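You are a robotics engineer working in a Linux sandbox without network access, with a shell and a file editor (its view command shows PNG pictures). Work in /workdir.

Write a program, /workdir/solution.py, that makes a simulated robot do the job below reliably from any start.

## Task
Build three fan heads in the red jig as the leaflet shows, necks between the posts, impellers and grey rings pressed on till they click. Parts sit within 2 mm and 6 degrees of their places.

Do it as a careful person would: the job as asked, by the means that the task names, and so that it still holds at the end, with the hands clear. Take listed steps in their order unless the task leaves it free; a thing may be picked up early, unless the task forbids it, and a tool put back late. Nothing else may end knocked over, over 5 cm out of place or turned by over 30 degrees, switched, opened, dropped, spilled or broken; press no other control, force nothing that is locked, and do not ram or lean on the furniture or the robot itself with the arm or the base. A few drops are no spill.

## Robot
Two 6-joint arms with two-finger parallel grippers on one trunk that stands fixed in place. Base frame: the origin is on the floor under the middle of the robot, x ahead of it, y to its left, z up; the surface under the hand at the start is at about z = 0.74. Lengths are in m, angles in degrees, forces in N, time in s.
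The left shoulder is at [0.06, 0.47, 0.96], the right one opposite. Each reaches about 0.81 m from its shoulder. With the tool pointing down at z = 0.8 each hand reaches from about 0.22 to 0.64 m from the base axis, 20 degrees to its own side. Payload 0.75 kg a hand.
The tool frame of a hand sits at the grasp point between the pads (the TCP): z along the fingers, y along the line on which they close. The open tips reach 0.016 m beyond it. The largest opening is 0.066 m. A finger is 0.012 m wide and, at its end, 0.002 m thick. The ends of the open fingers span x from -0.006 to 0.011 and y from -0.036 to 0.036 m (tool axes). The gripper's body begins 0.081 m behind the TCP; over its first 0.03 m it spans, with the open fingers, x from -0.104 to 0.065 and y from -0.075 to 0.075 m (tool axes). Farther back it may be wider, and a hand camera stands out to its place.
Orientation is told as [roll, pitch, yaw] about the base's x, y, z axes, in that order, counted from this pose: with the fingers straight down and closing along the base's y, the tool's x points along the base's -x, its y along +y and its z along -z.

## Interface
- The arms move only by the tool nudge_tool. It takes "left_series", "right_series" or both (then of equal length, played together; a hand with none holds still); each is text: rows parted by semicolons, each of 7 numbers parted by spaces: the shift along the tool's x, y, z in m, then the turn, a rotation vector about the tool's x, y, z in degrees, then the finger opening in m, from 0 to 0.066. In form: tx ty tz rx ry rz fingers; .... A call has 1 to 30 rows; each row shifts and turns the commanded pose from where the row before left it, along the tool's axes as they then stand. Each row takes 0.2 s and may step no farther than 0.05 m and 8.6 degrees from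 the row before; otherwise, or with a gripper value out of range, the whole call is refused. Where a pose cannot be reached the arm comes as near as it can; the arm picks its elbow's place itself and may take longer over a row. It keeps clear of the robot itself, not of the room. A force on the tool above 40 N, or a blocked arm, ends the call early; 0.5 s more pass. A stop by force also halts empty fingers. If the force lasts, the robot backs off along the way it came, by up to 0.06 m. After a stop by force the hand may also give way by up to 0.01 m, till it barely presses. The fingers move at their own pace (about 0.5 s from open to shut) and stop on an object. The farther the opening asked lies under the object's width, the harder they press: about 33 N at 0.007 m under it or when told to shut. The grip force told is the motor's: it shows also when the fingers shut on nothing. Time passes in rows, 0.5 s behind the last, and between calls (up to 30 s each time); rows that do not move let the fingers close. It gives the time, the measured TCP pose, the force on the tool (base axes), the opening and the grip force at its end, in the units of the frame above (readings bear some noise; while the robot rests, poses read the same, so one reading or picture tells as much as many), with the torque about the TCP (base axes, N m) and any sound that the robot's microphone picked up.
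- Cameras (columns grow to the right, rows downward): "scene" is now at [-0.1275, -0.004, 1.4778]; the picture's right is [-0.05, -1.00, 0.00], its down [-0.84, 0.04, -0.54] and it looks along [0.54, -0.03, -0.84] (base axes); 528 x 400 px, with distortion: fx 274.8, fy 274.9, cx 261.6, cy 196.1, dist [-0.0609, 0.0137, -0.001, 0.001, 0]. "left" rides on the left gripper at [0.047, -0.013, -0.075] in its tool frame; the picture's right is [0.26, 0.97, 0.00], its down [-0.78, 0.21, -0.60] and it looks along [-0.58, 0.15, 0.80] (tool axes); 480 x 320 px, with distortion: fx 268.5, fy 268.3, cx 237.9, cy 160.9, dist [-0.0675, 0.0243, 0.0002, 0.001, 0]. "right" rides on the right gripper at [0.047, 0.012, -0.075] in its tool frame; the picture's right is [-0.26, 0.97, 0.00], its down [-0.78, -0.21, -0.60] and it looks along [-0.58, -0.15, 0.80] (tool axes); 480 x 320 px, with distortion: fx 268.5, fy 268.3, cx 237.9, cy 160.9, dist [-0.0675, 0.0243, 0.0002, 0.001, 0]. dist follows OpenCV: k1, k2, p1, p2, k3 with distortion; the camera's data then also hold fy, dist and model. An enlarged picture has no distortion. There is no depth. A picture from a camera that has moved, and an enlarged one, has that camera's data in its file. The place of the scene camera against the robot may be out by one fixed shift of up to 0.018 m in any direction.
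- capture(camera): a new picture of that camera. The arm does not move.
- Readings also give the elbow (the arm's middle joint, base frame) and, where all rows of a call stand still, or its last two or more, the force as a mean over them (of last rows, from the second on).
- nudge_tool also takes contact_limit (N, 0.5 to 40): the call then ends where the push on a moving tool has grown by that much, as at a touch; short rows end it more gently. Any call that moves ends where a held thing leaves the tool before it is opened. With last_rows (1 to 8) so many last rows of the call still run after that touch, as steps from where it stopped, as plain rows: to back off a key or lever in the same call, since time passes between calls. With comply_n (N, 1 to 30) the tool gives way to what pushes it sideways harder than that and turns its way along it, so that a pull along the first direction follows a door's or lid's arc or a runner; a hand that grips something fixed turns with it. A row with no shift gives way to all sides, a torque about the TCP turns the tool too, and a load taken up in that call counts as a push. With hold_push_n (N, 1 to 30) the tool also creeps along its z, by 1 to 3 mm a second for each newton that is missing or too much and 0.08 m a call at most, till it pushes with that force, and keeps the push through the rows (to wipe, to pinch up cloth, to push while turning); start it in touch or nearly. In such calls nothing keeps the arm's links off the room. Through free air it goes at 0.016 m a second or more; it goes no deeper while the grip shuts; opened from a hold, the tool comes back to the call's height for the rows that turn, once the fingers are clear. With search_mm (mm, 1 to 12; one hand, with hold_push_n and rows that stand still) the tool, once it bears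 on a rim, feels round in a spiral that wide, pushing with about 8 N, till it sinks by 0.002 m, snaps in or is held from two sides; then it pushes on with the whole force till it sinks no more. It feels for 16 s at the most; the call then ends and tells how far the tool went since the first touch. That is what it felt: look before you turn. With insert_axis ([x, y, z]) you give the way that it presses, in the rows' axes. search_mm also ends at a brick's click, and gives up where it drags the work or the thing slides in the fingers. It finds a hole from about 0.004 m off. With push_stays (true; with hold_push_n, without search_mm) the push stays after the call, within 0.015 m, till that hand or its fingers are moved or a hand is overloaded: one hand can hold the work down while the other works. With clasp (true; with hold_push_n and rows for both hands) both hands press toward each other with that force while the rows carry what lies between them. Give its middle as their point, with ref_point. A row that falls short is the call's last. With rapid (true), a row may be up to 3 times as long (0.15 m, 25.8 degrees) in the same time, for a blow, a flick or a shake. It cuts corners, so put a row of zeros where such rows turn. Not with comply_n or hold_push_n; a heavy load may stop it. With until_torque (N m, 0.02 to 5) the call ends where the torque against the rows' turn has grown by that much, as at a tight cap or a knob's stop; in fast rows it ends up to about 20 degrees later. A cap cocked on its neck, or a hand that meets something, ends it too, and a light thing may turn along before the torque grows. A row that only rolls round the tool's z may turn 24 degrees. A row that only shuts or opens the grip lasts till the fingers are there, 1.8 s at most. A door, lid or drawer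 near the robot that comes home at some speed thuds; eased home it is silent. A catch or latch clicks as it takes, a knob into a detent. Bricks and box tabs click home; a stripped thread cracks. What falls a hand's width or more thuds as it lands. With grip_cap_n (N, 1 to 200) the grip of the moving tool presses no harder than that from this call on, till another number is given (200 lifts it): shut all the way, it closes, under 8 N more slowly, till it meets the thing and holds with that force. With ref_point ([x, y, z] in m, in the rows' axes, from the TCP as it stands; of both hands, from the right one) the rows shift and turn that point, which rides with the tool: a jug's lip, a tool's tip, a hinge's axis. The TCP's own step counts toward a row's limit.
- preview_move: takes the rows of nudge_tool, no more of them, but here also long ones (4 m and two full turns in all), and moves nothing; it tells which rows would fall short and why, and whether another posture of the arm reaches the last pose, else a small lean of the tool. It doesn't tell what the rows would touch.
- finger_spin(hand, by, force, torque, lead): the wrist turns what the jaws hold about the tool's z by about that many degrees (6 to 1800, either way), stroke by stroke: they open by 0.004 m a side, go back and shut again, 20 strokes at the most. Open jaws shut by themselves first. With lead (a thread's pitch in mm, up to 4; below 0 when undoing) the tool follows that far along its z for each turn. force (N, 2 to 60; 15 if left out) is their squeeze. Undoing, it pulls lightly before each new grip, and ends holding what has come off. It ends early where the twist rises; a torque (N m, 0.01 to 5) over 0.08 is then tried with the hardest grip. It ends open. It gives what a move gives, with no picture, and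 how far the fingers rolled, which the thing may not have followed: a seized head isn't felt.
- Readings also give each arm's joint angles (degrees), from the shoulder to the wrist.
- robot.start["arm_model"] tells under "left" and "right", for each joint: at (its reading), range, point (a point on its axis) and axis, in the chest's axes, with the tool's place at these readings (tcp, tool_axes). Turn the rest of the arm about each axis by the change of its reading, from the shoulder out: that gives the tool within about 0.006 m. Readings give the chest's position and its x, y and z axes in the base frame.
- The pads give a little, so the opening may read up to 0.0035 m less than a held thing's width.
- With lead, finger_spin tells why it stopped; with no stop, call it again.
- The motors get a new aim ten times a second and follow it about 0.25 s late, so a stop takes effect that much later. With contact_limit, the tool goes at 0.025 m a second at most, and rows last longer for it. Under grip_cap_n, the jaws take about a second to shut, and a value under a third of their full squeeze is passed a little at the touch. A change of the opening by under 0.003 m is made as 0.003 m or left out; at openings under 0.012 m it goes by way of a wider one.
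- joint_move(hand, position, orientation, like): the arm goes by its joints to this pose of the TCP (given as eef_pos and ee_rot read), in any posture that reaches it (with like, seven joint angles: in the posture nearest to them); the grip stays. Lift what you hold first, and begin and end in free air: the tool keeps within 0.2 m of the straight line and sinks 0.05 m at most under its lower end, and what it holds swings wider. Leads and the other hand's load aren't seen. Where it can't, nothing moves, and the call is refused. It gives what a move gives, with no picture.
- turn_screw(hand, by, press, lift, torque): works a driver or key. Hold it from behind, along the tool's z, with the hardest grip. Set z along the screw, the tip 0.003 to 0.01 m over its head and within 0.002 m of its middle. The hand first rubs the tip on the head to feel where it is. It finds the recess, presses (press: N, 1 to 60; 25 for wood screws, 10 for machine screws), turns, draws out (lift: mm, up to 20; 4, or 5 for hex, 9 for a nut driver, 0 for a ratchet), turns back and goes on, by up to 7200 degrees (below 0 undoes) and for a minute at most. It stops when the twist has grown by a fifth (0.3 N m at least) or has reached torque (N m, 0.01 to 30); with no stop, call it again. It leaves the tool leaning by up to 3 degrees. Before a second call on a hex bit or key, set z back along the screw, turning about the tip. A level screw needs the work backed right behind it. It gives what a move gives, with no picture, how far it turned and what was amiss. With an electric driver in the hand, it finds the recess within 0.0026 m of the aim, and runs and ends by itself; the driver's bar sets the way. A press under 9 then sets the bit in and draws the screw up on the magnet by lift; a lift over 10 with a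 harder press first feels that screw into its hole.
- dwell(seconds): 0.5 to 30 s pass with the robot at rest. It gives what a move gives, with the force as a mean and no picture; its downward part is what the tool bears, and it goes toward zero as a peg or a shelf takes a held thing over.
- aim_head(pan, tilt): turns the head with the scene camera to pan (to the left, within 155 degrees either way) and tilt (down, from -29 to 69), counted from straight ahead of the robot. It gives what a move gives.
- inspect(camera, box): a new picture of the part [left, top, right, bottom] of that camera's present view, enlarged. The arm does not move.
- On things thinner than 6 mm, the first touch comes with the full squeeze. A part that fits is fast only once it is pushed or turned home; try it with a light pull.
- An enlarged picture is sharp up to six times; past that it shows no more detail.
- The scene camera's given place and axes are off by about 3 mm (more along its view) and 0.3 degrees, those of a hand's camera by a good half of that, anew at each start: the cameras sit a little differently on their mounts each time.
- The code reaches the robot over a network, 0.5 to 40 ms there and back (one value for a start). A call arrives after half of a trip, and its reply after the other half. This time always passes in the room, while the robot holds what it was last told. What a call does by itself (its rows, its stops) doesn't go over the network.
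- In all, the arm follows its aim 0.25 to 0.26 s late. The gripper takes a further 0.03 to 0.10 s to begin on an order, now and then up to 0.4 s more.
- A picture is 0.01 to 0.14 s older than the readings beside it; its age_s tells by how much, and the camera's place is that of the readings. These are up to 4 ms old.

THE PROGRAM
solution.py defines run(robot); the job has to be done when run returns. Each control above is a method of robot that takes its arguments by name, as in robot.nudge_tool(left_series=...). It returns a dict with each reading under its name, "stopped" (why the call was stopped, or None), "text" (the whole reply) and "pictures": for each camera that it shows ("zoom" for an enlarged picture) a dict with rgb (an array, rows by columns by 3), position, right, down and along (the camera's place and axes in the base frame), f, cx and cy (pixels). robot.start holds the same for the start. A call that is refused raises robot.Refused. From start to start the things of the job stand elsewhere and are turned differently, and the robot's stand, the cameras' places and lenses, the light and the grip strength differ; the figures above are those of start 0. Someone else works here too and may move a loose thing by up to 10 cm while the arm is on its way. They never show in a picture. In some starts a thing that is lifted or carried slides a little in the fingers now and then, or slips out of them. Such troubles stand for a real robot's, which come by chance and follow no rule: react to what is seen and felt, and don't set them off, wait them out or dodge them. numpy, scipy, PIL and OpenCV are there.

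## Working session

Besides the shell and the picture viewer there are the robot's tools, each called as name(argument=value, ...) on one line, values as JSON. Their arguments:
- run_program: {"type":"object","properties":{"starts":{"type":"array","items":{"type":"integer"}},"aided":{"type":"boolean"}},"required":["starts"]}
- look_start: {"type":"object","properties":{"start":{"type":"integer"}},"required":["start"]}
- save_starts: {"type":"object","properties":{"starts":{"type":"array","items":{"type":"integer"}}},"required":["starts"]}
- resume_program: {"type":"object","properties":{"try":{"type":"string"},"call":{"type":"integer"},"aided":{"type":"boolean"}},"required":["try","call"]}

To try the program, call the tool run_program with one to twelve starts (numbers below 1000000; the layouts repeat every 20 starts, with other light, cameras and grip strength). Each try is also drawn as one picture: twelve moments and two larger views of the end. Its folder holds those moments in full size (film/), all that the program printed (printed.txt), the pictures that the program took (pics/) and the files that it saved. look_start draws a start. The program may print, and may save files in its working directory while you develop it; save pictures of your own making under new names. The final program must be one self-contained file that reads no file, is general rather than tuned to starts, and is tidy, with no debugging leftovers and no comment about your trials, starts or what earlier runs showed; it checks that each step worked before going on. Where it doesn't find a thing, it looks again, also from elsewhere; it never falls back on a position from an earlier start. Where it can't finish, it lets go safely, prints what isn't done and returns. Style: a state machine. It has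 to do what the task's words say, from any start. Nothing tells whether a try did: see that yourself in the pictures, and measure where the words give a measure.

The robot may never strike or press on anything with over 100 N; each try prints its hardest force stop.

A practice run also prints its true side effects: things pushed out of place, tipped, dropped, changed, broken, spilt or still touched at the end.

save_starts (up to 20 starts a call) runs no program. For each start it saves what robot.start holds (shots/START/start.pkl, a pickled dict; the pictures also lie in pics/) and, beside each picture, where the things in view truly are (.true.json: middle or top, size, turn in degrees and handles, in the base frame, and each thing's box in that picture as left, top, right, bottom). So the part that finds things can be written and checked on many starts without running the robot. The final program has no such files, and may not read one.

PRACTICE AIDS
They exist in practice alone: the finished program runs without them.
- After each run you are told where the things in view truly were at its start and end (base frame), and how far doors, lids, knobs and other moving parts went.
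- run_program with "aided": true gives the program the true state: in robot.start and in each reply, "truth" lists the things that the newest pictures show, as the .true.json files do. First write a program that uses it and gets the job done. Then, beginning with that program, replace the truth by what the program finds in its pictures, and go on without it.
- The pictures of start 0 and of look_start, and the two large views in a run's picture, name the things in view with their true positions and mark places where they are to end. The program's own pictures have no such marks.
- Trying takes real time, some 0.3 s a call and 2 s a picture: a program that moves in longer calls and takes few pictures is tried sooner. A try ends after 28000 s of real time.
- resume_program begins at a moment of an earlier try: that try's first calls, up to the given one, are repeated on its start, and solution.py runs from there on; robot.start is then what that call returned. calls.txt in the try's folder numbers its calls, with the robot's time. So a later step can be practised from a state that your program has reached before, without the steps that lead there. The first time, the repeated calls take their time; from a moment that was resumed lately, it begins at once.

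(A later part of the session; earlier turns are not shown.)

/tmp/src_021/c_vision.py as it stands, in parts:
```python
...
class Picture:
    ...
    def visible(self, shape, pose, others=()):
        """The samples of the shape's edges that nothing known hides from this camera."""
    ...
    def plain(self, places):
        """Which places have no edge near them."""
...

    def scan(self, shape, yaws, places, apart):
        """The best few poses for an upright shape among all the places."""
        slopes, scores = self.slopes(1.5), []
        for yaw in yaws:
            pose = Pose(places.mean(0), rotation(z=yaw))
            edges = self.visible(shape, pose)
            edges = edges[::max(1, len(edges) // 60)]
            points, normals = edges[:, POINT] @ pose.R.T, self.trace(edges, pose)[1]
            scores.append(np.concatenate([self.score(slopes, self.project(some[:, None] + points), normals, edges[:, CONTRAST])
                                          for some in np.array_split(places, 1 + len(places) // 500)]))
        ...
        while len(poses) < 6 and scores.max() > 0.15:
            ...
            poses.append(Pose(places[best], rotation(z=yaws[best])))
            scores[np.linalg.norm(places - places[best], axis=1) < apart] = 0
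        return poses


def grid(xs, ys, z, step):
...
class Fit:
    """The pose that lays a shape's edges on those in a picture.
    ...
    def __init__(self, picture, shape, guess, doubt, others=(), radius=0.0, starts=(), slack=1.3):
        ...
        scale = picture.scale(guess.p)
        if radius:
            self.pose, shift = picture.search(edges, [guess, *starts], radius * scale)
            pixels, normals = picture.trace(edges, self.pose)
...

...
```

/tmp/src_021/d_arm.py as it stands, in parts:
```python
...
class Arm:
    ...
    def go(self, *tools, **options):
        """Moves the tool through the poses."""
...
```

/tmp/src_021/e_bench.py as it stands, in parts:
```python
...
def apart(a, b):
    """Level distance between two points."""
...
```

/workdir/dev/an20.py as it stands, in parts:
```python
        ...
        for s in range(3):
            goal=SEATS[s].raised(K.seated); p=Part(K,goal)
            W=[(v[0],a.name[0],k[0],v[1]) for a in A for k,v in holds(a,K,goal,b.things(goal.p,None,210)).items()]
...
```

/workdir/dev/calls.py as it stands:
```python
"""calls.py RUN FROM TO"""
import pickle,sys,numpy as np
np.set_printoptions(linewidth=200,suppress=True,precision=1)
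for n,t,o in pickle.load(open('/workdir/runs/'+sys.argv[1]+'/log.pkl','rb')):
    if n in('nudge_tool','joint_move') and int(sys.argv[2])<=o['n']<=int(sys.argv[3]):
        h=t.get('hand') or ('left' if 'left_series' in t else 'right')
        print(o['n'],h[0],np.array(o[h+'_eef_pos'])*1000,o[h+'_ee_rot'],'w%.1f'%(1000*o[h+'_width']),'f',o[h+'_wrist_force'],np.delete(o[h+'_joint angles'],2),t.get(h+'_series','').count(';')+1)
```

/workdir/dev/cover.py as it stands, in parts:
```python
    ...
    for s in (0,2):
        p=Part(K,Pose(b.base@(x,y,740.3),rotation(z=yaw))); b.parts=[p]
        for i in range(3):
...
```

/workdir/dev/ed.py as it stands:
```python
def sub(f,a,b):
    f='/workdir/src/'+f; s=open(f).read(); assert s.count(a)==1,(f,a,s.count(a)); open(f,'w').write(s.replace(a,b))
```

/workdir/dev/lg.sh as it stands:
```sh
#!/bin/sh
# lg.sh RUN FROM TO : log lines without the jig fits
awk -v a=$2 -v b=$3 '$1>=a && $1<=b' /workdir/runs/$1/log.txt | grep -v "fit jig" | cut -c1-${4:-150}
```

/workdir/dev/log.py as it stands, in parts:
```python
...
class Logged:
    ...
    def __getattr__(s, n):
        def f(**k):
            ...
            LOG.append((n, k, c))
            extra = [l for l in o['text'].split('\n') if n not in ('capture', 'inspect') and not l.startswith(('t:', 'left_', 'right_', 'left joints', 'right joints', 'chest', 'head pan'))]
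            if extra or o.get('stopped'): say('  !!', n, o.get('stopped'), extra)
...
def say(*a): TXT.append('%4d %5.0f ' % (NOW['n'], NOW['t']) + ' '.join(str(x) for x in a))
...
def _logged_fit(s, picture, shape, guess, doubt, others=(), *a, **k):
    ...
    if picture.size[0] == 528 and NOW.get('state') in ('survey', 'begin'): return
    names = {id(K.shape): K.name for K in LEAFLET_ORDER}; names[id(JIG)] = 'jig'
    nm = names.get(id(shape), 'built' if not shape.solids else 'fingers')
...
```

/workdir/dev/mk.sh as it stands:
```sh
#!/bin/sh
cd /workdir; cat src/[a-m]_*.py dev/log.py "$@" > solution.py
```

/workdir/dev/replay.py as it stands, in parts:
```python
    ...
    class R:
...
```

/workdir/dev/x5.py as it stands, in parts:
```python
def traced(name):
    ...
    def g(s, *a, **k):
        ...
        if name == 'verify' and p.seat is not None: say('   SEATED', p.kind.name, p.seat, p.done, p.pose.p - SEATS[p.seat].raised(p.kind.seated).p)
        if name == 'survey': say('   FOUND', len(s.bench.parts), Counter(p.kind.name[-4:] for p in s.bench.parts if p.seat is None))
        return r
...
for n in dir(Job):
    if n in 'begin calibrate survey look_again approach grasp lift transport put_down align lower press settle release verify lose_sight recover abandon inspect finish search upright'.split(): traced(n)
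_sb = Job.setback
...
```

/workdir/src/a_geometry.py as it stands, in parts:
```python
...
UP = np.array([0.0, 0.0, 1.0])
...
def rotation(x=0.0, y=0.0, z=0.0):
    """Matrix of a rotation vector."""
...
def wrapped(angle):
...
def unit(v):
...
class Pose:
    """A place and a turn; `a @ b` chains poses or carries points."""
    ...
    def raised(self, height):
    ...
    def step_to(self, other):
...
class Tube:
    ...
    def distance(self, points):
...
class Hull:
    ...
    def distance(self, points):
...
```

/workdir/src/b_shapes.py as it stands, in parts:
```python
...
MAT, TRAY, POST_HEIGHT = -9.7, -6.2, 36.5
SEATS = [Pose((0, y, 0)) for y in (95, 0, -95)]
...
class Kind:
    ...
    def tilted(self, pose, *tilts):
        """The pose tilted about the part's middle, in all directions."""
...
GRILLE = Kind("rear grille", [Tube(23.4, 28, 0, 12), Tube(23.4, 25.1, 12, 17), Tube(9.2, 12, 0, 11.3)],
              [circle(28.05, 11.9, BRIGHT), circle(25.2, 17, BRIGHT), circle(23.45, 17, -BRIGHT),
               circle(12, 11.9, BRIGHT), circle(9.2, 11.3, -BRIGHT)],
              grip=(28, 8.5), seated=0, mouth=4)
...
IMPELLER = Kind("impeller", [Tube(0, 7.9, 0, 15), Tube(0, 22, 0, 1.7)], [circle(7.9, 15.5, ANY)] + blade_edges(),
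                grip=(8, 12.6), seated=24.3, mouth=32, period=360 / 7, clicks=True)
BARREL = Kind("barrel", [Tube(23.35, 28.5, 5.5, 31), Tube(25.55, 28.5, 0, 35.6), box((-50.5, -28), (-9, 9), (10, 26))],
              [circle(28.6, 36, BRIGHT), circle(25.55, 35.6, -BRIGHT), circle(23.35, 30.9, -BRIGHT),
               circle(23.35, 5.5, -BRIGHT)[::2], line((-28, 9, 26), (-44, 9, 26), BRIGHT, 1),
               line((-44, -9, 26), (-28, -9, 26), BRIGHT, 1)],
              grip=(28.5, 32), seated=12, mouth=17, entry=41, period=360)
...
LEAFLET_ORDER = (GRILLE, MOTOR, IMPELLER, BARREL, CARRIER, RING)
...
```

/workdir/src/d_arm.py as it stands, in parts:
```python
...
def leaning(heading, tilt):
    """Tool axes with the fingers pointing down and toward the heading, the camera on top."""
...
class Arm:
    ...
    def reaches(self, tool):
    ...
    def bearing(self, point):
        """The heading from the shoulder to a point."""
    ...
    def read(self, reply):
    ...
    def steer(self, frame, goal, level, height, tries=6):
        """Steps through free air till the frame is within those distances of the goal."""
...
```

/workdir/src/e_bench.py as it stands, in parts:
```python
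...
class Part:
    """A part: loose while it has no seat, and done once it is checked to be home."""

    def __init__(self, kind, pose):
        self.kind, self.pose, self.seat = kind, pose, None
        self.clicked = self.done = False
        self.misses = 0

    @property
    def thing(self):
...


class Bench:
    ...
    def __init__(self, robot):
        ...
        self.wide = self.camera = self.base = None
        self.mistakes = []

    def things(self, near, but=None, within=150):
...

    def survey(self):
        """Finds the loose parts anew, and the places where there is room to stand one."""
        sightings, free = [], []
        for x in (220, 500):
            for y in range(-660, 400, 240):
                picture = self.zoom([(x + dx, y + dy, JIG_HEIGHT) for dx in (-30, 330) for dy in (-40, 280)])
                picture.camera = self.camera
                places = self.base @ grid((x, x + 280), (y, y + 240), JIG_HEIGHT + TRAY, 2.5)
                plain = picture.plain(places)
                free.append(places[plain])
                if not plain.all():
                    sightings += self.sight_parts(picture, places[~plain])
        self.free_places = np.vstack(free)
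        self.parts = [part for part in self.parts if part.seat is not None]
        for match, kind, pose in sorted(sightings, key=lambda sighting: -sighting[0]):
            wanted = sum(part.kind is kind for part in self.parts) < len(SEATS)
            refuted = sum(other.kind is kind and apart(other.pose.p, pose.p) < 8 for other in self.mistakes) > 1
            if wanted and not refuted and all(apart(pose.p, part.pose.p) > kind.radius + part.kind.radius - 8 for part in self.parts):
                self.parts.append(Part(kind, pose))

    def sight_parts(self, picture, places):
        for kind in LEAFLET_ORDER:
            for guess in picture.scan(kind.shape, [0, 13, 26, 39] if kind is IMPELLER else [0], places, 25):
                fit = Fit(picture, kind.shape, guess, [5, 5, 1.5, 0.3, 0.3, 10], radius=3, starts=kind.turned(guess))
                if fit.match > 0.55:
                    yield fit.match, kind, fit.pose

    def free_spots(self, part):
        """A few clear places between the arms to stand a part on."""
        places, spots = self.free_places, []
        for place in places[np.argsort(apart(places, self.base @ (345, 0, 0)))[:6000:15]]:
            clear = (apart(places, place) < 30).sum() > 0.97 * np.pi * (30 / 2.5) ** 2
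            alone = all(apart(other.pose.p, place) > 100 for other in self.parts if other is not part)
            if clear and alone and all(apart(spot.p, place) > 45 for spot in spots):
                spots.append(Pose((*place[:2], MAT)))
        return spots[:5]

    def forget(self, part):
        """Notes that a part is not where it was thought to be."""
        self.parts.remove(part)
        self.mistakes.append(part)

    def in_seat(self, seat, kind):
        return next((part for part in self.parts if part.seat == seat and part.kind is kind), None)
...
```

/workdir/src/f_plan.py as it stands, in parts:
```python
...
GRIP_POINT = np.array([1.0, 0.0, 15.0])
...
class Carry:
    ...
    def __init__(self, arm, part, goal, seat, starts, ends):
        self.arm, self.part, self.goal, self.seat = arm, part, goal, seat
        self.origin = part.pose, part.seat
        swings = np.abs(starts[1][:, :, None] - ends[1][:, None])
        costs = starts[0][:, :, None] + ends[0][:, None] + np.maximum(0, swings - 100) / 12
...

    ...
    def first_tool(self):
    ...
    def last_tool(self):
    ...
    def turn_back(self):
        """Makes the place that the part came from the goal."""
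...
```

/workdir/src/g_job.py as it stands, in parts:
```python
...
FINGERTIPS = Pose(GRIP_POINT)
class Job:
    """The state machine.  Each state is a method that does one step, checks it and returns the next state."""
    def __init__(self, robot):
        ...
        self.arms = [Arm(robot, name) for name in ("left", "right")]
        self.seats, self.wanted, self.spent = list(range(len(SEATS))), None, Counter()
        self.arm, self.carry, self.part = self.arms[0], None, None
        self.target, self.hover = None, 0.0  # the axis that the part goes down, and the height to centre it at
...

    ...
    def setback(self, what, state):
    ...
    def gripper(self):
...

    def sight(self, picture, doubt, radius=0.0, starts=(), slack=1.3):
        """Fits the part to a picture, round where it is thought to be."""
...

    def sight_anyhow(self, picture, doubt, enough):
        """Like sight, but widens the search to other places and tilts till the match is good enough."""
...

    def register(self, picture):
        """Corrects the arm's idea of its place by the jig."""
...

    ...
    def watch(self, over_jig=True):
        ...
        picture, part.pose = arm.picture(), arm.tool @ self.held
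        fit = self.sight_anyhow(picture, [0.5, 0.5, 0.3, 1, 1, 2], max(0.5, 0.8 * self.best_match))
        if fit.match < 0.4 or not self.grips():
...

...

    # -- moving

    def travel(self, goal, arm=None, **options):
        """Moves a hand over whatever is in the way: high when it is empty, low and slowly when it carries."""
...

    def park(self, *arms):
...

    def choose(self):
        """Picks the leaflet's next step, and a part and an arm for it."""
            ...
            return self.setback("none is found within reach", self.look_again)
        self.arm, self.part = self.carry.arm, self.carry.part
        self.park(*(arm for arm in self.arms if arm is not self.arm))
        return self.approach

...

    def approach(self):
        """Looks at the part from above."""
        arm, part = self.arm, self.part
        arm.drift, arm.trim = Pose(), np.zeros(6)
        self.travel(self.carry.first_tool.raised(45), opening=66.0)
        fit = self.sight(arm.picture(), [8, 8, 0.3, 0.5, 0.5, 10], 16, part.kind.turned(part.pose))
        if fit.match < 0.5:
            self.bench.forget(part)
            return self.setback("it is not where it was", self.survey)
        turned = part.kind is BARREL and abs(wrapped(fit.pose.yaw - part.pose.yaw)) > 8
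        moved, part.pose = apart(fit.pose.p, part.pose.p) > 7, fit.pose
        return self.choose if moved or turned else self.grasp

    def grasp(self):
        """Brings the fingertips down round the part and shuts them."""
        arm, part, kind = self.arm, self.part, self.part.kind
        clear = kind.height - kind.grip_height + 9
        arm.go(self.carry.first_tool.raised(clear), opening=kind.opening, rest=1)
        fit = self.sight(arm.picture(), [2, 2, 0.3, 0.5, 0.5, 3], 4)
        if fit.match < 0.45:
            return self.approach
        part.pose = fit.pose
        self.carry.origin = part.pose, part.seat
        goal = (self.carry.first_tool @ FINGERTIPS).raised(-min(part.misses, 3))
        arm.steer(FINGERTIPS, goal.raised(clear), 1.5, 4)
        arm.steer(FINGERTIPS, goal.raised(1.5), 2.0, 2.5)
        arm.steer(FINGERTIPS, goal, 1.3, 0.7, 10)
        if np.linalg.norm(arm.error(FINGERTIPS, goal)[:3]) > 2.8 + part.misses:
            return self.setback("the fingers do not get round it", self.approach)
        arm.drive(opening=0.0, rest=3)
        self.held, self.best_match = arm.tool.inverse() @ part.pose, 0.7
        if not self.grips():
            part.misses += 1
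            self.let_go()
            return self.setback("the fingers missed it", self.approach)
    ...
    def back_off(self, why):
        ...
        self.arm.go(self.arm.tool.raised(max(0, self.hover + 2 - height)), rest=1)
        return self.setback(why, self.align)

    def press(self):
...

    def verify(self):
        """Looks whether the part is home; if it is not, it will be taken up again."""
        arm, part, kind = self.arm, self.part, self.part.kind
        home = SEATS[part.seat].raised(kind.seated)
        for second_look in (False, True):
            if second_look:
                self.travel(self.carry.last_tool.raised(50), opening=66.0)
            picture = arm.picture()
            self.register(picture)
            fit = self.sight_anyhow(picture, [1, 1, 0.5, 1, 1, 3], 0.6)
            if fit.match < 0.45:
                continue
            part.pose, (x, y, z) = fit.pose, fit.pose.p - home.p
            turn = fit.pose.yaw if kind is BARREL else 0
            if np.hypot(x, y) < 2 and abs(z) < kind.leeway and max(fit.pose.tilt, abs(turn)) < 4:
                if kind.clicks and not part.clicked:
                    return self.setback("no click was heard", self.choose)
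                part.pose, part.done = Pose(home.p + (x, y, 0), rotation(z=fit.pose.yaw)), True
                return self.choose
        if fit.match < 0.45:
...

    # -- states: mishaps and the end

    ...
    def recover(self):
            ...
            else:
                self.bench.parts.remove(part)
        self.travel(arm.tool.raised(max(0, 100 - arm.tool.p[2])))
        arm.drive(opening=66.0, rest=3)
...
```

```bash
cd /workdir && cat > /tmp/e.py <<'E'
exec(open('/workdir/dev/ed.py').read())
# vision
s=open('/workdir/src/c_vision.py').read()
s=s.rstrip('\n')+'''


def fit_anyhow(picture, kind, guess, doubt, others, enough, radius=0.0, turn=0.0):
    """Fits a part round the guess, then round other places and tilts till the match is good enough."""
    best = Fit(picture, kind.shape, guess, doubt, others, radius, kind.turned(guess, turn))
    for reach, tilts in ((4, [8]), (12, [15, 28])):
        if best.match < enough:
            starts = kind.turned(guess, max(turn, 26)) + kind.tilted(best.pose, *tilts)
            fit = Fit(picture, kind.shape, guess, [5, 5, 4, 10, 10, 10], others, max(reach, radius), starts, 2.5)
            best = fit if fit.match > best.match + 0.16 else best
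    return best


def fused(fits):
    """The pose that agrees best with fits from several viewpoints."""
    pose, firmness = fits[0].pose, sum(fit.firmness for fit in fits) + 0.01 * np.eye(6)
    return pose.moved(np.linalg.solve(firmness, sum(fit.firmness @ pose.step_to(fit.pose) for fit in fits)))
'''
open('/workdir/src/c_vision.py','w').write(s)
sub('c_vision.py','''    def scan(self, shape, yaws, places, apart):
        """The best few poses for an upright shape among all the places."""''','''    def scan(self, shape, yaws, places, spacing):
        """The best few poses, that far apart, for an upright shape among all the places."""''')
sub('c_vision.py',"scores[np.linalg.norm(places - places[best], axis=1) < apart] = 0","scores[apart(places, places[best]) < spacing] = 0")
sub('c_vision.py',"        if radius:\n            self.pose, shift","        if radius:\n            self.pose, shift")
# bench
sub('e_bench.py','''    """A part: loose while it has no seat, and done once it is checked to be home."""

    def __init__(self, kind, pose):
        self.kind, self.pose, self.seat = kind, pose, None
''','''    """A part: loose while it has no seat, and done once it is checked to be home.

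    It is astray after someone or something has moved it, till the height that it lies at is measured.
    """

    def __init__(self, kind, pose, astray):
        self.kind, self.pose, self.astray, self.seat = kind, pose, astray, None
''')
sub('e_bench.py',"        self.mistakes = []\n","        self.mistakes, self.last_seen = [], {}\n")
s=open('/workdir/src/e_bench.py').read()
a=s.index('        self.parts = [part for part in self.parts if part.seat is not None]'); b=s.index('    def free_spots(')
s=s[:a]+'''        before, self.parts = self.parts, [part for part in self.parts if part.seat is not None]
        for _, kind, pose in sorted(sightings, key=lambda sighting: -sighting[0]):
            clear = all(apart(pose.p, part.pose.p) > kind.radius + part.kind.radius - 8 for part in self.parts)
            if clear and self.lacks(kind) and not self.refuted(kind, pose):
                known = (part for part in before if part.kind is kind and apart(part.pose.p, pose.p) < 12)
                self.parts.append(next(known, None) or Part(kind, pose, astray=bool(before)))
                self.last_seen.setdefault(kind, pose.p)

    def sight_parts(self, picture, places):
        for kind in LEAFLET_ORDER:
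            for guess in picture.scan(kind.shape, [0, 13, 26, 39] if kind is IMPELLER else [0], places, 25):
                fit = Fit(picture, kind.shape, guess, [5, 5, 1.5, 0.3, 0.3, 10], radius=3, starts=kind.turned(guess))
                if fit.match > 0.55:
                    yield fit.match, kind, fit.pose

    def sight_stray(self, picture, kind, middle, gripper):
        """A part not yet known in a view from above, be it level or tilted, on the bench or on other things."""
        things, best, least = self.things(middle, within=200) + [gripper], None, 0.5
        for z in (TRAY, 8, 24, 42):
            places = middle * (1, 1, 0) + grid((-90, 90), (-90, 90), z, 2)
            if z > TRAY:
                places = places[np.min([shape.distance(pose, places) for shape, pose in things[:-1]], axis=0) < kind.radius]
            for guess in picture.scan(kind.shape, [0, 13, 26, 39] if kind is IMPELLER else [0], places, 15):
                fit = fit_anyhow(picture, kind, guess, [5, 5, 6, 1, 1, 10], things, 0.7, 3, 180)
                shown = fit.match * fit.count / max(12, len(picture.visible(kind.shape, fit.pose)))
                if shown > least and not self.refuted(kind, fit.pose):
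                    best, least = Part(kind, fit.pose, astray=True), shown
        return best

    def lacks(self, kind):
        return sum(part.kind is kind for part in self.parts) < len(SEATS)

    def refuted(self, kind, pose):
        return sum(other.kind is kind and apart(other.pose.p, pose.p) < 8 for other in self.mistakes) > 1

'''+s[b:]
open('/workdir/src/e_bench.py','w').write(s)
sub('e_bench.py','''        self.mistakes.append(part)
''','''        self.mistakes.append(part)
        self.last_seen[part.kind] = part.pose.p
''')
sub('c_vision.py','''        slopes, scores = self.slopes(1.5), []
        for yaw in yaws:
''','''        if not len(places):
            return []
        slopes, scores = self.slopes(1.5), []
        for yaw in yaws:
''')
sub('e_bench.py','''                if not plain.all():
                    sightings += self.sight_parts(picture, places[~plain])
''','''                sightings += self.sight_parts(picture, places[~plain])
''')
# job
s=open('/workdir/src/g_job.py').read()
a=s.index('    def sight(self'); b=s.index('    def register(')
s=s[:a]+'''    def sight(self, picture, doubt, enough=0.0, radius=0.0, turn=0.0):
        """Fits the part to a picture, round where it is thought to be."""
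        others = self.bench.things(self.part.pose.p, self.part, 110) + [self.gripper()]
        return fit_anyhow(picture, self.part.kind, self.part.pose, doubt, others, enough, radius, turn)

'''+s[b:]
a=s.index('    def survey(self):'); b=s.index('    def choose(')
s=s[:a]+'''    def survey(self):
        """Finds the loose parts."""
        self.park(*self.arms)
        self.bench.survey()
        return self.search

    def search(self):
        """Looks with the hands for parts that the scene camera has not found, first where they were last."""
        bench = self.bench
        for kind in LEAFLET_ORDER:
            if not bench.lacks(kind) or self.vain_searches[kind] > 1:
                continue
            start = bench.last_seen.get(kind, np.zeros(3))
            places = (start + grid((-770, 771), (-770, 771), 0, 110)) * (1, 1, 0)
            for place in places[np.argsort(apart(places, start))[:49 if self.vain_searches[kind] else 13]]:
                part = self.look_down(place) and bench.sight_stray(self.arm.picture(), kind, place, self.gripper())
                if part:
                    self.part = part
                    bench.parts.append(part)
                    return self.search
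            self.vain_searches[kind] += 1
        return self.choose

    def look_down(self, place):
        """Brings a hand's camera high over a place, if one can get there."""
        views = [(arm, Pose(place + (0, 0, 125), leaning(arm.bearing(place) + turn, tilt)))
                 for tilt in (36, 48) for turn in (20, -20, 45, -45)
                 for arm in sorted(self.arms, key=lambda arm: arm is not self.arm)]
        for arm, view in views:
            if arm.reaches(view):
                self.use(arm)
                self.travel(view, opening=66.0)
                return True
        return False

'''+s[b:]
a=s.index('    def approach(self):'); b=s.index('    def grasp(')
s=s[:a]+'''    def approach(self):
        """Looks at the part from above."""
        arm, part = self.arm, self.part
        self.travel(self.carry.first_tool.raised(45), opening=66.0)
        fit = self.sight(arm.picture(), [8, 8, 3 if part.astray else 0.3, 0.5, 0.5, 10], 0.55, 16, 180)
        if fit.match < 0.5:
            self.bench.forget(part)
            return self.setback("it is not where it was", self.survey)
        turned = part.kind is BARREL and abs(wrapped(fit.pose.yaw - part.pose.yaw)) > 8
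        moved = apart(fit.pose.p, part.pose.p) > 7
        part.astray |= abs(fit.pose.tilt - part.pose.tilt) > 3
        part.pose = fit.pose
        if part.seat is not None and self.accept():
            return self.choose
        return self.gauge if part.astray else self.choose if moved or turned else self.grasp

    def gauge(self):
        """Measures the height and the tilt of a part that has strayed, from several sides."""
        arm, part, fits = self.arm, self.part, []
        above = self.carry.first_tool.raised(70)
        for way in (0, 120, 240):
            view = above.moved([*rotation(z=self.carry.first_heading + way) @ (-32, 0, 0), 0, 0, 0])
            if arm.reaches(view):
                self.travel(view)
                fits.append(self.sight(arm.picture(), [3, 3, 5, 4, 4, 5], radius=6))
        fits = [fit for fit in fits if fit.match > 0.45]
        if not fits:
            self.bench.forget(part)
            return self.setback("it is not what it seemed", self.survey)
        pose = fused(fits)
        part.pose, part.astray = pose if pose.tilt > 4 else Pose(pose.p, rotation(z=pose.yaw)), False
        return self.choose

'''+s[b:]
a=s.index('    def verify(self):'); b=s.index('    # -- states: mishaps')
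s=s[:a]+'''    def verify(self):
        """Looks whether the part is home; if it is not, it will be taken up again."""
        arm, part = self.arm, self.part
        for second_look in (False, True):
            if second_look:
                self.travel(self.carry.last_tool.raised(50), opening=66.0)
            picture = arm.picture()
            self.register(picture)
            fit = self.sight(picture, [1, 1, 0.5, 1, 1, 3], 0.6)
            if fit.match > 0.45:
                part.pose = fit.pose
                if self.accept():
                    return self.choose
        if fit.match > 0.45:
            return self.setback("it is not home", self.choose)
        self.bench.forget(part)
        return self.setback("it is not in its seat", self.survey)

'''+s[b:]
open('/workdir/src/g_job.py','w').write(s)
sub('g_job.py',"self.sight_anyhow(picture, [0.5, 0.5, 0.3, 1, 1, 2], max(0.5, 0.8 * self.best_match))","self.sight(picture, [0.5, 0.5, 0.3, 1, 1, 2], max(0.5, 0.8 * self.best_match))")
sub('g_job.py',"self.sight(arm.picture(), [2, 2, 0.3, 0.5, 0.5, 3], 4)","self.sight(arm.picture(), [2, 2, 0.3, 0.5, 0.5, 3], radius=4)")
sub('g_job.py','''    # -- moving

''','''    def accept(self):
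        """Notes the part as done if it lies as it should in its seat, and has clicked if it is of that sort."""
        part, kind = self.part, self.part.kind
        home = SEATS[part.seat].raised(kind.seated)
        (x, y, z), turn = part.pose.p - home.p, part.pose.yaw if kind is BARREL else 0
        fits = np.hypot(x, y) < 2 and abs(z) < kind.leeway and max(part.pose.tilt, abs(turn)) < 4
        part.done = fits and (part.clicked or not kind.clicks)
        if part.done:
            part.pose = Pose(home.p + (x, y, 0), rotation(z=part.pose.yaw))
        return part.done

    # -- moving

    def use(self, arm):
        """Gives the bench to one arm."""
        self.park(*(other for other in self.arms if other is not arm))
        self.arm, arm.drift, arm.trim = arm, Pose(), np.zeros(6)

''')
sub('g_job.py','''        self.arm, self.part = self.carry.arm, self.carry.part
        self.park(*(arm for arm in self.arms if arm is not self.arm))
''','''        self.part = self.carry.part
        self.use(self.carry.arm)
''')
sub('g_job.py','''        self.seats, self.wanted, self.spent = list(range(len(SEATS))), None, Counter()
''','''        self.seats, self.wanted = list(range(len(SEATS))), None
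        self.spent, self.vain_searches = Counter(), Counter()
''')
sub('g_job.py','''        arm.go(self.carry.first_tool.raised(clear), opening=kind.opening, rest=1)
''','''        across = self.carry.first_tool.R[:, 1]
        way = np.r_[unit(UP - across * across[2]), 0, 0, 0]
        arm.go(self.carry.first_tool.moved(clear * way), opening=kind.opening, rest=1)
''')
sub('g_job.py','''.raised(-min(part.misses, 3))
        arm.steer(FINGERTIPS, goal.raised(clear), 1.5, 4)
        arm.steer(FINGERTIPS, goal.raised(1.5), 2.0, 2.5)
''','''.moved(-min(part.misses, 3) * way)
        arm.steer(FINGERTIPS, goal.moved(clear * way), 1.5, 4)
        arm.steer(FINGERTIPS, goal.moved(1.5 * way), 2.0, 2.5)
''')
sub('g_job.py','''            return self.setback("the fingers do not get round it", self.approach)''','''            part.astray = True
            return self.setback("the fingers do not get round it", self.approach)''')
sub('g_job.py','''        return self.setback(why, self.align)
''','''        self.carry.failures += 1
        if self.carry.failures < 4 or self.carry.origin[1] is not None or self.part.kind is GRILLE:
            return self.setback(why, self.align)
        below = LEAFLET_ORDER[LEAFLET_ORDER.index(self.part.kind) - 1]
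        self.bench.in_seat(self.carry.seat, below).done = False
        self.carry.turn_back()
        return self.setback(f"{why}; the {below.name} will be looked at", self.transport)
''')
sub('f_plan.py',"        self.origin = part.pose, part.seat\n","        self.origin, self.failures = (part.pose, part.seat), 0\n")
sub('g_job.py','''                self.bench.parts.remove(part)
''','''                part.pose = Pose(arm.tool @ GRIP_POINT)
                self.bench.forget(part)
''')
E
python3 /tmp/e.py && sed -i 's/Part(K,Pose(b.base@(x,y,740.3),rotation(z=yaw)))/Part(K,Pose(b.base@(x,y,740.3),rotation(z=yaw)),False)/' dev/cover.py && sed -i 's/p=Part(K,goal)/p=Part(K,goal,False)/' dev/an20.py && sed -i "s/finish search upright/finish search gauge upright/" dev/x5.py && python3 dev/replay.py 021_start47 134 | wc -l && sed -n '/def recover/,/def abandon/p' src/g_job.py
```

```text
18
    def recover(self):
        """Lifts the hand clear after a stop, and goes on from what it then holds."""
        arm, part = self.arm, self.part
        fitting = self.held and part.seat is not None
        if fitting:
            part.clicked |= arm.clicks > 0
            self.let_go()
        for stopped in (arm for arm in self.arms if not arm.in_step):
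            stopped.go(stopped.tool.raised(np.clip(120 - stopped.tool.p[2], 0, 15 if fitting else 45)))
            stopped.jump(stopped.command)
        if self.wanted is None:
            return self.begin
        if self.held and self.grips():
            return self.transport
        if self.held:
            self.held, seat = None, self.carry.seat
            if seat is not None and apart(arm.tool @ GRIP_POINT, SEATS[seat].p) < 40:
                part.pose, part.seat = self.target.raised(part.kind.seated), seat
            else:
                part.pose = Pose(arm.tool @ GRIP_POINT)
                self.bench.forget(part)
        self.travel(arm.tool.raised(max(0, 100 - arm.tool.p[2])))
        arm.drive(opening=66.0, rest=3)
        return self.verify if part in self.bench.parts and part.seat is not None and not part.done else self.survey

    def abandon(self):
```

```bash
cd /workdir && cat > /tmp/e.py <<'E'
exec(open('/workdir/dev/ed.py').read())
sub('g_job.py','''                part.pose = Pose(arm.tool @ GRIP_POINT)
                self.bench.forget(part)
''','''                self.bench.parts.remove(part)
                self.bench.last_seen[part.kind] = arm.tool @ GRIP_POINT
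''')
sub('g_job.py','''        fit = self.sight(arm.picture(), [8, 8, 3 if part.astray''','''        picture = arm.picture()
        if part.seat is not None:
            self.register(picture)
        fit = self.sight(picture, [8, 8, 3 if part.astray''')
E
python3 /tmp/e.py; cat > dev/x6.py <<'E'
# drop experiment: every part is let go once on the way
import random
RNG = random.Random(5); DROPPED = set()
_ga = Logged.__getattr__
def _getattr(s, n):
    f = _ga(s, n)
    if n != 'nudge_tool': return f
    def g(**k):
        job = NOW.get('job'); (key, series), = k.items(); rows = series.split(';')
        if NOW.get('state') == 'transport' and job.wanted not in DROPPED and len(rows) > 6:
            DROPPED.add(job.wanted); i = RNG.randrange(1, len(rows) - 2)
            rows = rows[:i] + [' '.join(r.split()[:6] + ['%.4f' % (job.part.kind.opening / 1000)]) for r in rows[i:i + 2]]
            o = dict(f(**{key: ';'.join(rows)})); o['stopped'] = 'test drop'
            job.arm.opening = job.part.kind.opening
            say('DROP', job.part.kind.name, i, len(series.split(';')))
            return o
        return f(**k)
    return g
Logged.__getattr__ = _getattr
_init = Job.__init__
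def _jinit(s, robot):
    _init(s, robot); NOW['job'] = s; RNG.seed(int(robot.start['left_eef_pos'][0] * 1e6))
Job.__init__ = _jinit
E
cat > /tmp/e.py <<'E'
s=open('/workdir/dev/x5.py').read()
s=s.replace("        if name == 'survey':","        if name in ('gauge', 'search') and s.part: say('   POSE', s.part.kind.name, s.part.pose.p, 'tilt %.0f' % s.part.pose.tilt)\n        if name == 'survey':")
open('/workdir/dev/x5.py','w').write(s)
s=open('/workdir/dev/log.py').read()
s=s.replace("    names = {","    if NOW.get('state') == 'search' and s.match < 0.5: return\n    names = {")
open('/workdir/dev/log.py','w').write(s)
E
python3 /tmp/e.py; sh dev/mk.sh dev/x5.py dev/x6.py; python3 -c "
import ast;ast.parse(open('/workdir/solution.py').read())"; python3 -m pyflakes solution.py 2>&1 | head
```

```text
python3.13: No module named pyflakes
```

run_program(starts=[48], aided=true)

```text
start 48: the program ran to its end; ended at 4229 s after 1759 calls; force stops 5, the hardest at 54 N; side effects: none; picture: runs/022_start48/film.png
truly, at the start (base frame, m): rear grille middle [0.577, 0.199, 0.752], turned -54.0 degrees; small motor middle [0.498, -0.368, 0.758], turned 52.0 degrees; head barrel middle [0.497, 0.162, 0.762], turned -70.0 degrees; circuit board carrier middle [0.645, -0.319, 0.752], turned -174.0 degrees; rear grille middle [0.538, 0.285, 0.752], turned -31.0 degrees; small motor middle [0.525, -0.454, 0.758], turned 61.0 degrees; head barrel middle [0.458, 0.243, 0.762], turned -65.0 degrees; circuit board carrier middle [0.673, -0.405, 0.752], turned 4.0 degrees; rear grille middle [0.498, 0.363, 0.752], turned 137.0 degrees; small motor middle [0.554, -0.541, 0.758], turned -46.0 degrees; head barrel middle [0.417, 0.321, 0.762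], turned -59.0 degrees; circuit board carrier middle [0.698, -0.489, 0.752], turned -49.0 degrees; black impeller middle [0.563, -0.349, 0.752], turned 113.0 degrees; grey front ring middle [0.653, 0.242, 0.75], turned -94.0 degrees; black impeller middle [0.595, -0.432, 0.752], turned -179.0 degrees; grey front ring middle [0.614, 0.319, 0.75], turned -69.0 degrees
truly, at the end (base frame, m): rear grille middle [0.594, 0.035, 0.758], turned -72.0 degrees; head barrel middle [0.496, 0.163, 0.762], turned -70.0 degrees; circuit board carrier middle [0.594, 0.035, 0.801], turned -110.0 degrees; rear grille middle [0.593, -0.06, 0.758], turned -66.0 degrees; small motor middle [0.54, -0.229, 0.749], turned 70.0 degrees; head barrel middle [0.583, 0.035, 0.78], turned -89.0 degrees; circuit board carrier middle [0.673, -0.405, 0.752], turned 5.0 degrees; rear grille middle [0.593, -0.155, 0.758], turned 53.0 degrees; small motor middle [0.594, -0.155, 0.767], turned -25.0 degrees; head barrel middle [0.425, 0.307, 0.762], turned -40.0 degrees; circuit board carrier middle [0.698, -0.489, 0.752], turned -49.0 degrees; black impeller middle [0.593, 0.035, 0.782], turned -177.0 degrees; grey front ring middle [0.594, 0.035, 0.804], turned -101.0 degrees; black impeller middle [0.594, -0.059, 0.77], turned -156.0 degrees; grey front ring middle [0.614, 0.319, 0.75], turned -69.0 degrees; black impeller middle [0.618, -0.522, 0.752], turned 175.0 degrees
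ach
rear grille, head 1: [228] a move was cut short: stopped in row 26 (left hand): the force on the tool passed its limit at 40 N (the readings are from after the stop); the commanded pose is now the measured one
rear grille, head 1: [234] a move was cut short: stopped in row 1 (left hand): the force on the tool passed its limit at 40 N (the readings are from after the stop); the commanded pose is now the measured one
rear grille, head 1: [241] a move was cut short: stopped in row 1 (left hand): the force on the tool passed its limit at 54 N (the readings are from after the stop); the commanded pose is now the measured one
rear grille, head 2: [340] a move was cut short: test drop
rear grille, head 3: [407] a move was cut short: test drop
motor, head 1: [505] a move was cut short: test drop
motor, head 2: [601] a move was cut short: test drop
motor, head 2: [627] it is not where it was
motor, head 2: [649] it is not where it was
motor, head 3: [708] none is found within reach
motor, head 3: [739] none is found within reach
motor, head 3: [763] it is not where it was
motor, head 3: [801] the fingers missed it
motor, head 3: [817] a move was cut short: test drop
motor, head 3: [824] it is not home
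motor, head 3: [826] it is not where it was
impeller, head 1: [904] a move was cut short: test drop
impeller, head 2: [1009] a move was cut short: test drop
impeller, head 2: [1083] it is not home
impeller, head 2: [1085] it is not where it was
impeller, head 2: [1110] it is not where it was
impeller, head 2: [1175] it sticks
impeller, head 2: [1189] it sticks
impeller, head 2: [1207] it sticks
impeller, head 2: [1221] it sticks; the motor will be looked at
motor, head 2: [1230] it is not where it was
motor, head 2: [1265] none is found within reach
motor, head 2: [1303] none is found within reach
impeller, head 3: [1323] none is found within reach
impeller, head 3: [1367] none is found within reach
impeller, head 3: [1396] none is found within reach
impeller, head 3: [1423] none is found within reach
barrel, head 1: [1475] it is not what it seemed
barrel, head 1: [1507] a move was cut short: test drop
circuit board carrier, head 1: [1598] a move was cut short: test drop
grey ring, head 1: [1686] a move was cut short: test drop
Not done: motor of head 2, impeller of head 2, impeller of head 3, barrel of head 2, barrel of head 3, circuit board carrier of head 2, circuit board carrier of head 3, grey ring of head 2, grey ring of head 3
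real 4967 cpu 2100 calls 1759
```

```bash
cd /workdir; head -20 runs/022_start48/printed.txt | cut -c1-200; grep -v "fit \|watch\|push" runs/022_start48/log.txt | awk '$1<=260' | cut -c1-140 | head -90
```

```text
rear grille, head 1: [57] a move was cut short: test drop
rear grille, head 1: [64] it is not in its seat
rear grille, head 1: [100] the arm does not settle
rear grille, head 1: [115] the arm does not settle
rear grille, head 1: [130] the arm does not settle
rear grille, head 1: [135] a move was cut short: stopped in row 1 (left hand): the force on the tool passed its limit at 40 N (the readings are from after the stop); the commanded pose is now the meas
rear grille, head 1: [140] a move was cut short: stopped in row 1 (left hand): the force on the tool passed its limit at 40 N (the readings are from after the stop); the commanded pose is now the meas
rear grille, head 1: [158] the arm does not settle
rear grille, head 1: [173] the arm does not settle
rear grille, head 1: [188] the arm does not settle
rear grille, head 1: [203] the arm does not settle
rear grille, head 1: [205] a move was cut short: a pose was out of reach
rear grille, head 1: [209] it has slid in the fingers
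rear grille, head 1: [210] a move was cut short: a pose was out of reach
rear grille, head 1: [213] a move was cut short: a pose was out of reach
rear grille, head 1: [216] a move was cut short: a pose was out of reach
rear grille, head 1: [219] a move was cut short: a pose was out of reach
rear grille, head 1: [222] a move was cut short: a pose was out of reach
rear grille, head 1: [225] a move was cut short: a pose was out of reach
rear grille, head 1: [228] a move was cut short: stopped in row 26 (left hand): the force on the tool passed its limit at 40 N (the readings are from after the stop); the commanded pose is now the mea
   0     0 BEGIN
   5     7 CALIBRATE
  36    96 SURVEY
  46    96    FOUND 18 Counter({'ring': 3, 'ille': 3, 'rier': 3, 'rrel': 3, 'otor': 3, 'ller': 3})
  46    96 SEARCH
  46    96 APPROACH left rear grille [-15.4 259.4  -6.1] seat 0 t33 h16/-12 c9
  48   115 GRASP
  54   120 LIFT w 53.0 e [-0.5  0.4 -0.9  0.1  0.1 -0.8]
  56   121 TRANSPORT
  57   124 DROP rear grille 8 12
  57   124 ### SETBACK a move was cut short: test drop
  57   124 RECOVER
  61   128 VERIFY
  64   131 ### SETBACK it is not in its seat
  64   131    SEATED rear grille 0 False [0. 0. 0.]
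  64   131 SURVEY
  75   138    FOUND 18 Counter({'ring': 3, 'ille': 3, 'rier': 3, 'rrel': 3, 'otor': 3, 'ller': 3})
  75   138 SEARCH
  75   138    POSE rear grille [ 0. 95.  0.] tilt 0
  75   138 APPROACH left rear grille [-54.7 345.2  -6.1] seat 0 t30 h20/-20 c13
  77   158 GRASP
  82   161 LIFT w 54.1 e [-0.6  1.3 -0.3  0.4 -0.2 -0.7]
  84   162 TRANSPORT
  85   167 ALIGN
 100   177 ### SETBACK the arm does not settle
 100   177 ALIGN
 115   186 ### SETBACK the arm does not settle
 115   186 ALIGN
 130   196 ### SETBACK the arm does not settle
 130   196 ALIGN
 135   199   !! nudge_tool stopped in row 1 (left hand): the force on the tool passed its limit at 40 N (the readings are from after the sto
 135   199 ### SETBACK a move was cut short: stopped in row 1 (left hand): the force on the tool passed its limit at 40 N (the readings are 
 135   199 RECOVER
 136   200   !! nudge_tool None ['stops so far: 1, the hardest at 40 N']
 137   201   !! joint_move None ['stops so far: 1, the hardest at 40 N']
 137   201 TRANSPORT
 138   202   !! nudge_tool None ['stops so far: 1, the hardest at 40 N']
 138   202 ALIGN
 140   203   !! nudge_tool stopped in row 1 (left hand): the force on the tool passed its limit at 40 N (the readings are from after the sto
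 140   203 ### SETBACK a move was cut short: stopped in row 1 (left hand): the force on the tool passed its limit at 40 N (the readings are 
 140   203 RECOVER
 141   204   !! nudge_tool None ['stops so far: 2, the hardest at 40 N']
 142   205   !! joint_move None ['stops so far: 2, the hardest at 40 N']
 142   205 TRANSPORT
 143   208   !! nudge_tool None ['stops so far: 2, the hardest at 40 N']
 143   208 ALIGN
 145   208   !! nudge_tool None ['stops so far: 2, the hardest at 40 N']
 146   209   !! nudge_tool None ['stops so far: 2, the hardest at 40 N']
 147   210   !! nudge_tool None ['stops so far: 2, the hardest at 40 N']
 148   210   !! nudge_tool None ['stops so far: 2, the hardest at 40 N']
 149   211   !! nudge_tool None ['stops so far: 2, the hardest at 40 N']
 150   212   !! nudge_tool None ['stops so far: 2, the hardest at 40 N']
 152   213   !! nudge_tool None ['stops so far: 2, the hardest at 40 N']
 153   214   !! nudge_tool None ['stops so far: 2, the hardest at 40 N']
 154   214   !! nudge_tool None ['stops so far: 2, the hardest at 40 N']
 155   215   !! nudge_tool None ['stops so far: 2, the hardest at 40 N']
 156   216   !! nudge_tool None ['stops so far: 2, the hardest at 40 N']
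 157   217   !! nudge_tool None ['stops so far: 2, the hardest at 40 N']
 158   218   !! nudge_tool None ['stops so far: 2, the hardest at 40 N']
 158   218 ### SETBACK the arm does not settle
 158   218 ALIGN
 160   218   !! nudge_tool None ['stops so far: 2, the hardest at 40 N']
 161   219   !! nudge_tool None ['stops so far: 2, the hardest at 40 N']
 162   220   !! nudge_tool None ['stops so far: 2, the hardest at 40 N']
 163   221   !! nudge_tool None ['stops so far: 2, the hardest at 40 N']
 164   221   !! nudge_tool None ['stops so far: 2, the hardest at 40 N']
 165   222   !! nudge_tool None ['stops so far: 2, the hardest at 40 N']
 167   223   !! nudge_tool None ['stops so far: 2, the hardest at 40 N']
 168   224   !! nudge_tool None ['stops so far: 2, the hardest at 40 N']
 169   224   !! nudge_tool None ['stops so far: 2, the hardest at 40 N']
 170   225   !! nudge_tool None ['stops so far: 2, the hardest at 40 N']
 171   226   !! nudge_tool None ['stops so far: 2, the hardest at 40 N']
 172   226   !! nudge_tool None ['stops so far: 2, the hardest at 40 N']
 173   227   !! nudge_tool None ['stops so far: 2, the hardest at 40 N']
 173   227 ### SETBACK the arm does not settle
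 173   227 ALIGN
 175   228   !! nudge_tool None ['stops so far: 2, the hardest at 40 N']
 176   229   !! nudge_tool None ['stops so far: 2, the hardest at 40 N']
 177   229   !! nudge_tool None ['stops so far: 2, the hardest at 40 N']
 178   230   !! nudge_tool None ['stops so far: 2, the hardest at 40 N']
 179   231   !! nudge_tool None ['stops so far: 2, the hardest at 40 N']
 180   232   !! nudge_tool None ['stops so far: 2, the hardest at 40 N']
 182   232   !! nudge_tool None ['stops so far: 2, the hardest at 40 N']
 183   233   !! nudge_tool None ['stops so far: 2, the hardest at 40 N']
 184   234   !! nudge_tool None ['stops so far: 2, the hardest at 40 N']
 185   235   !! nudge_tool None ['stops so far: 2, the hardest at 40 N']
 186   235   !! nudge_tool None ['stops so far: 2, the hardest at 40 N']
 187   236   !! nudge_tool None ['stops so far: 2, the hardest at 40 N']
 188   237   !! nudge_tool None ['stops so far: 2, the hardest at 40 N']
 188   237 ### SETBACK the arm does not settle
```

```bash
cd /workdir && sed -i "s/'chest', 'head pan'))/'chest', 'head pan', 'stops so far'))/" dev/log.py && sed -i 's/grep -v "fit jig"/grep -v "fit jig\\|stops so far"/' dev/lg.sh && sh dev/lg.sh 022_start48 55 100 | cut -c1-130; python3 dev/calls.py 022_start48 85 135 | awk 'NR%4==1'; python3 dev/fits.py runs/022_start48 62,64,86,93,131,144 3 1.1
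```

```text
  56   121       fit rear grille 0.21/335 [-0.   0.2 -0.1  0.2  0.3 -0. ]
  56   121       fit rear grille 0.75/338 [ 3.6  0.4  1.1  0.4 -0.1 -1.4]
  56   121     watch True slide [ 3.6  0.4  1.1  0.4 -0.1 -1.4]
  56   121 TRANSPORT
  57   124 DROP rear grille 8 12
  57   124 ### SETBACK a move was cut short: test drop
  57   124 RECOVER
  61   128 VERIFY
  62   128       fit rear grille 0.22/353 [-0.3  0.6 -0.1 -0.3 -0.1 -0. ]
  62   128       fit rear grille 0.23/353 [-1.6  6.   1.7  9.1 -5.4  0.9]
  62   128       fit rear grille 0.28/316 [-7.6  7.5 -2.6  1.3 26.5  3.2]
  64   131       fit rear grille 0.16/353 [-0.1  0.1 -0.4 -0.2  0.1 -0.2]
  64   131       fit rear grille 0.23/353 [ 2.7 -1.7  0.8  4.6  4.9  0.2]
  64   131       fit rear grille 0.22/339 [-2.4  3.3  2.7 -3.6 21.7 -0.8]
  64   131 ### SETBACK it is not in its seat
  64   131    SEATED rear grille 0 False [0. 0. 0.]
  64   131 SURVEY
  75   138    FOUND 18 Counter({'ring': 3, 'ille': 3, 'rier': 3, 'rrel': 3, 'otor': 3, 'ller': 3})
  75   138 SEARCH
  75   138    POSE rear grille [ 0. 95.  0.] tilt 0
  75   138 APPROACH left rear grille [-54.7 345.2  -6.1] seat 0 t30 h20/-20 c13
  77   158       fit rear grille 0.93/353 [-1.1 -0.1  0.1 -0.2 -0.  -7.1]
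  77   158 GRASP
  79   158       fit rear grille 0.80/353 [-0.  -0.1  0.4 -0.2 -0.1 -0.3]
  82   161 LIFT w 54.1 e [-0.6  1.3 -0.3  0.4 -0.2 -0.7]
  84   162       fit rear grille 0.26/337 [ 0.6 -0.6 -0.   0.2 -0.3 -0. ]
  84   162       fit rear grille 0.76/337 [ 0.7 -1.2  0.3  0.  -0.1 -0.4]
  84   162     watch True slide [ 0.7 -1.2  0.3  0.  -0.1 -0.4]
  84   162 TRANSPORT
  85   167 ALIGN
  86   167       fit rear grille 0.72/337 [-0.1  0.   0.   0.4  0.2 -0. ]
  86   167     watch True slide [-0.1  0.   0.   0.4  0.2 -0. ] at [ 0.   0.2 21.4  0.3  0.2  0.2] f [-12.1  11.4   4.8]
  93   171       fit rear grille 0.67/336 [-0.7  0.4  0.5  0.7 -0.9  0.2]
  93   171     watch True slide [-0.7  0.4  0.5  0.7 -0.9  0.2] at [ 4.  -5.  20.7 -0.  -1.9  1.2] f [ 1.7 -0.3  9.5]
 100   177 ### SETBACK the arm does not settle
 100   177 ALIGN
85 l [583.2  30.3 792. ] [-2.7, 31.2, 158.9] w54.1 f [-12.1, 11.4, 4.8] [  44.2   65.5   37.4  -18.6   50.3 -147.7] 16
90 l [587.3  24.9 790.9] [-1.9, 32.8, 159.9] w53.8 f [-5.5, 6.4, 9.0] [  44.4   66.8   35.7  -19.5   49.4 -146.2] 1
95 l [587.1  25.1 790.2] [-0.9, 32.7, 161.2] w53.8 f [8.3, -10.7, 13.2] [  44.3   66.6   36.   -19.    49.1 -145.4] 1
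99 l [586.8  25.7 790.2] [-0.9, 32.2, 160.5] w53.8 f [-6.4, 4.3, 14.9] [  44.1   66.6   35.9  -18.2   49.5 -146.7] 1
104 l [585.6  26.  790.2] [-0.1, 31.8, 161.2] w53.8 f [6.5, -9.9, 16.4] [  43.9   66.4   36.3  -17.3   49.3 -146.8] 1
109 l [585.4  25.8 790. ] [0.0, 31.9, 160.8] w53.8 f [-4.0, 1.6, 19.4] [  43.9   66.1   37.   -17.2   48.7 -147.2] 1
113 l [585.4  25.8 789.8] [0.4, 31.9, 160.9] w53.8 f [7.6, -10.1, 21.7] [  43.8   65.8   37.5  -16.7   48.2 -147.4] 1
118 l [585.1  26.1 789.5] [0.8, 31.6, 160.5] w53.6 f [8.4, -12.7, 24.5] [  43.6   65.6   37.9  -15.8   47.9 -148.5] 1
122 l [585.   26.1 789.4] [0.6, 31.7, 160.2] w53.6 f [6.9, -11.1, 26.4] [  43.6   65.5   38.1  -15.8   47.7 -148.8] 1
127 l [585.2  26.  789.4] [0.6, 32.0, 160.5] w53.6 f [3.7, -9.4, 29.5] [  43.7   65.5   38.3  -16.4   47.5 -148. ] 1
132 l [584.9  26.2 789.3] [0.8, 32.1, 160.4] w53.6 f [12.7, -18.6, 30.4] [  43.6   65.1   39.2  -16.2   46.7 -148.2] 1
```

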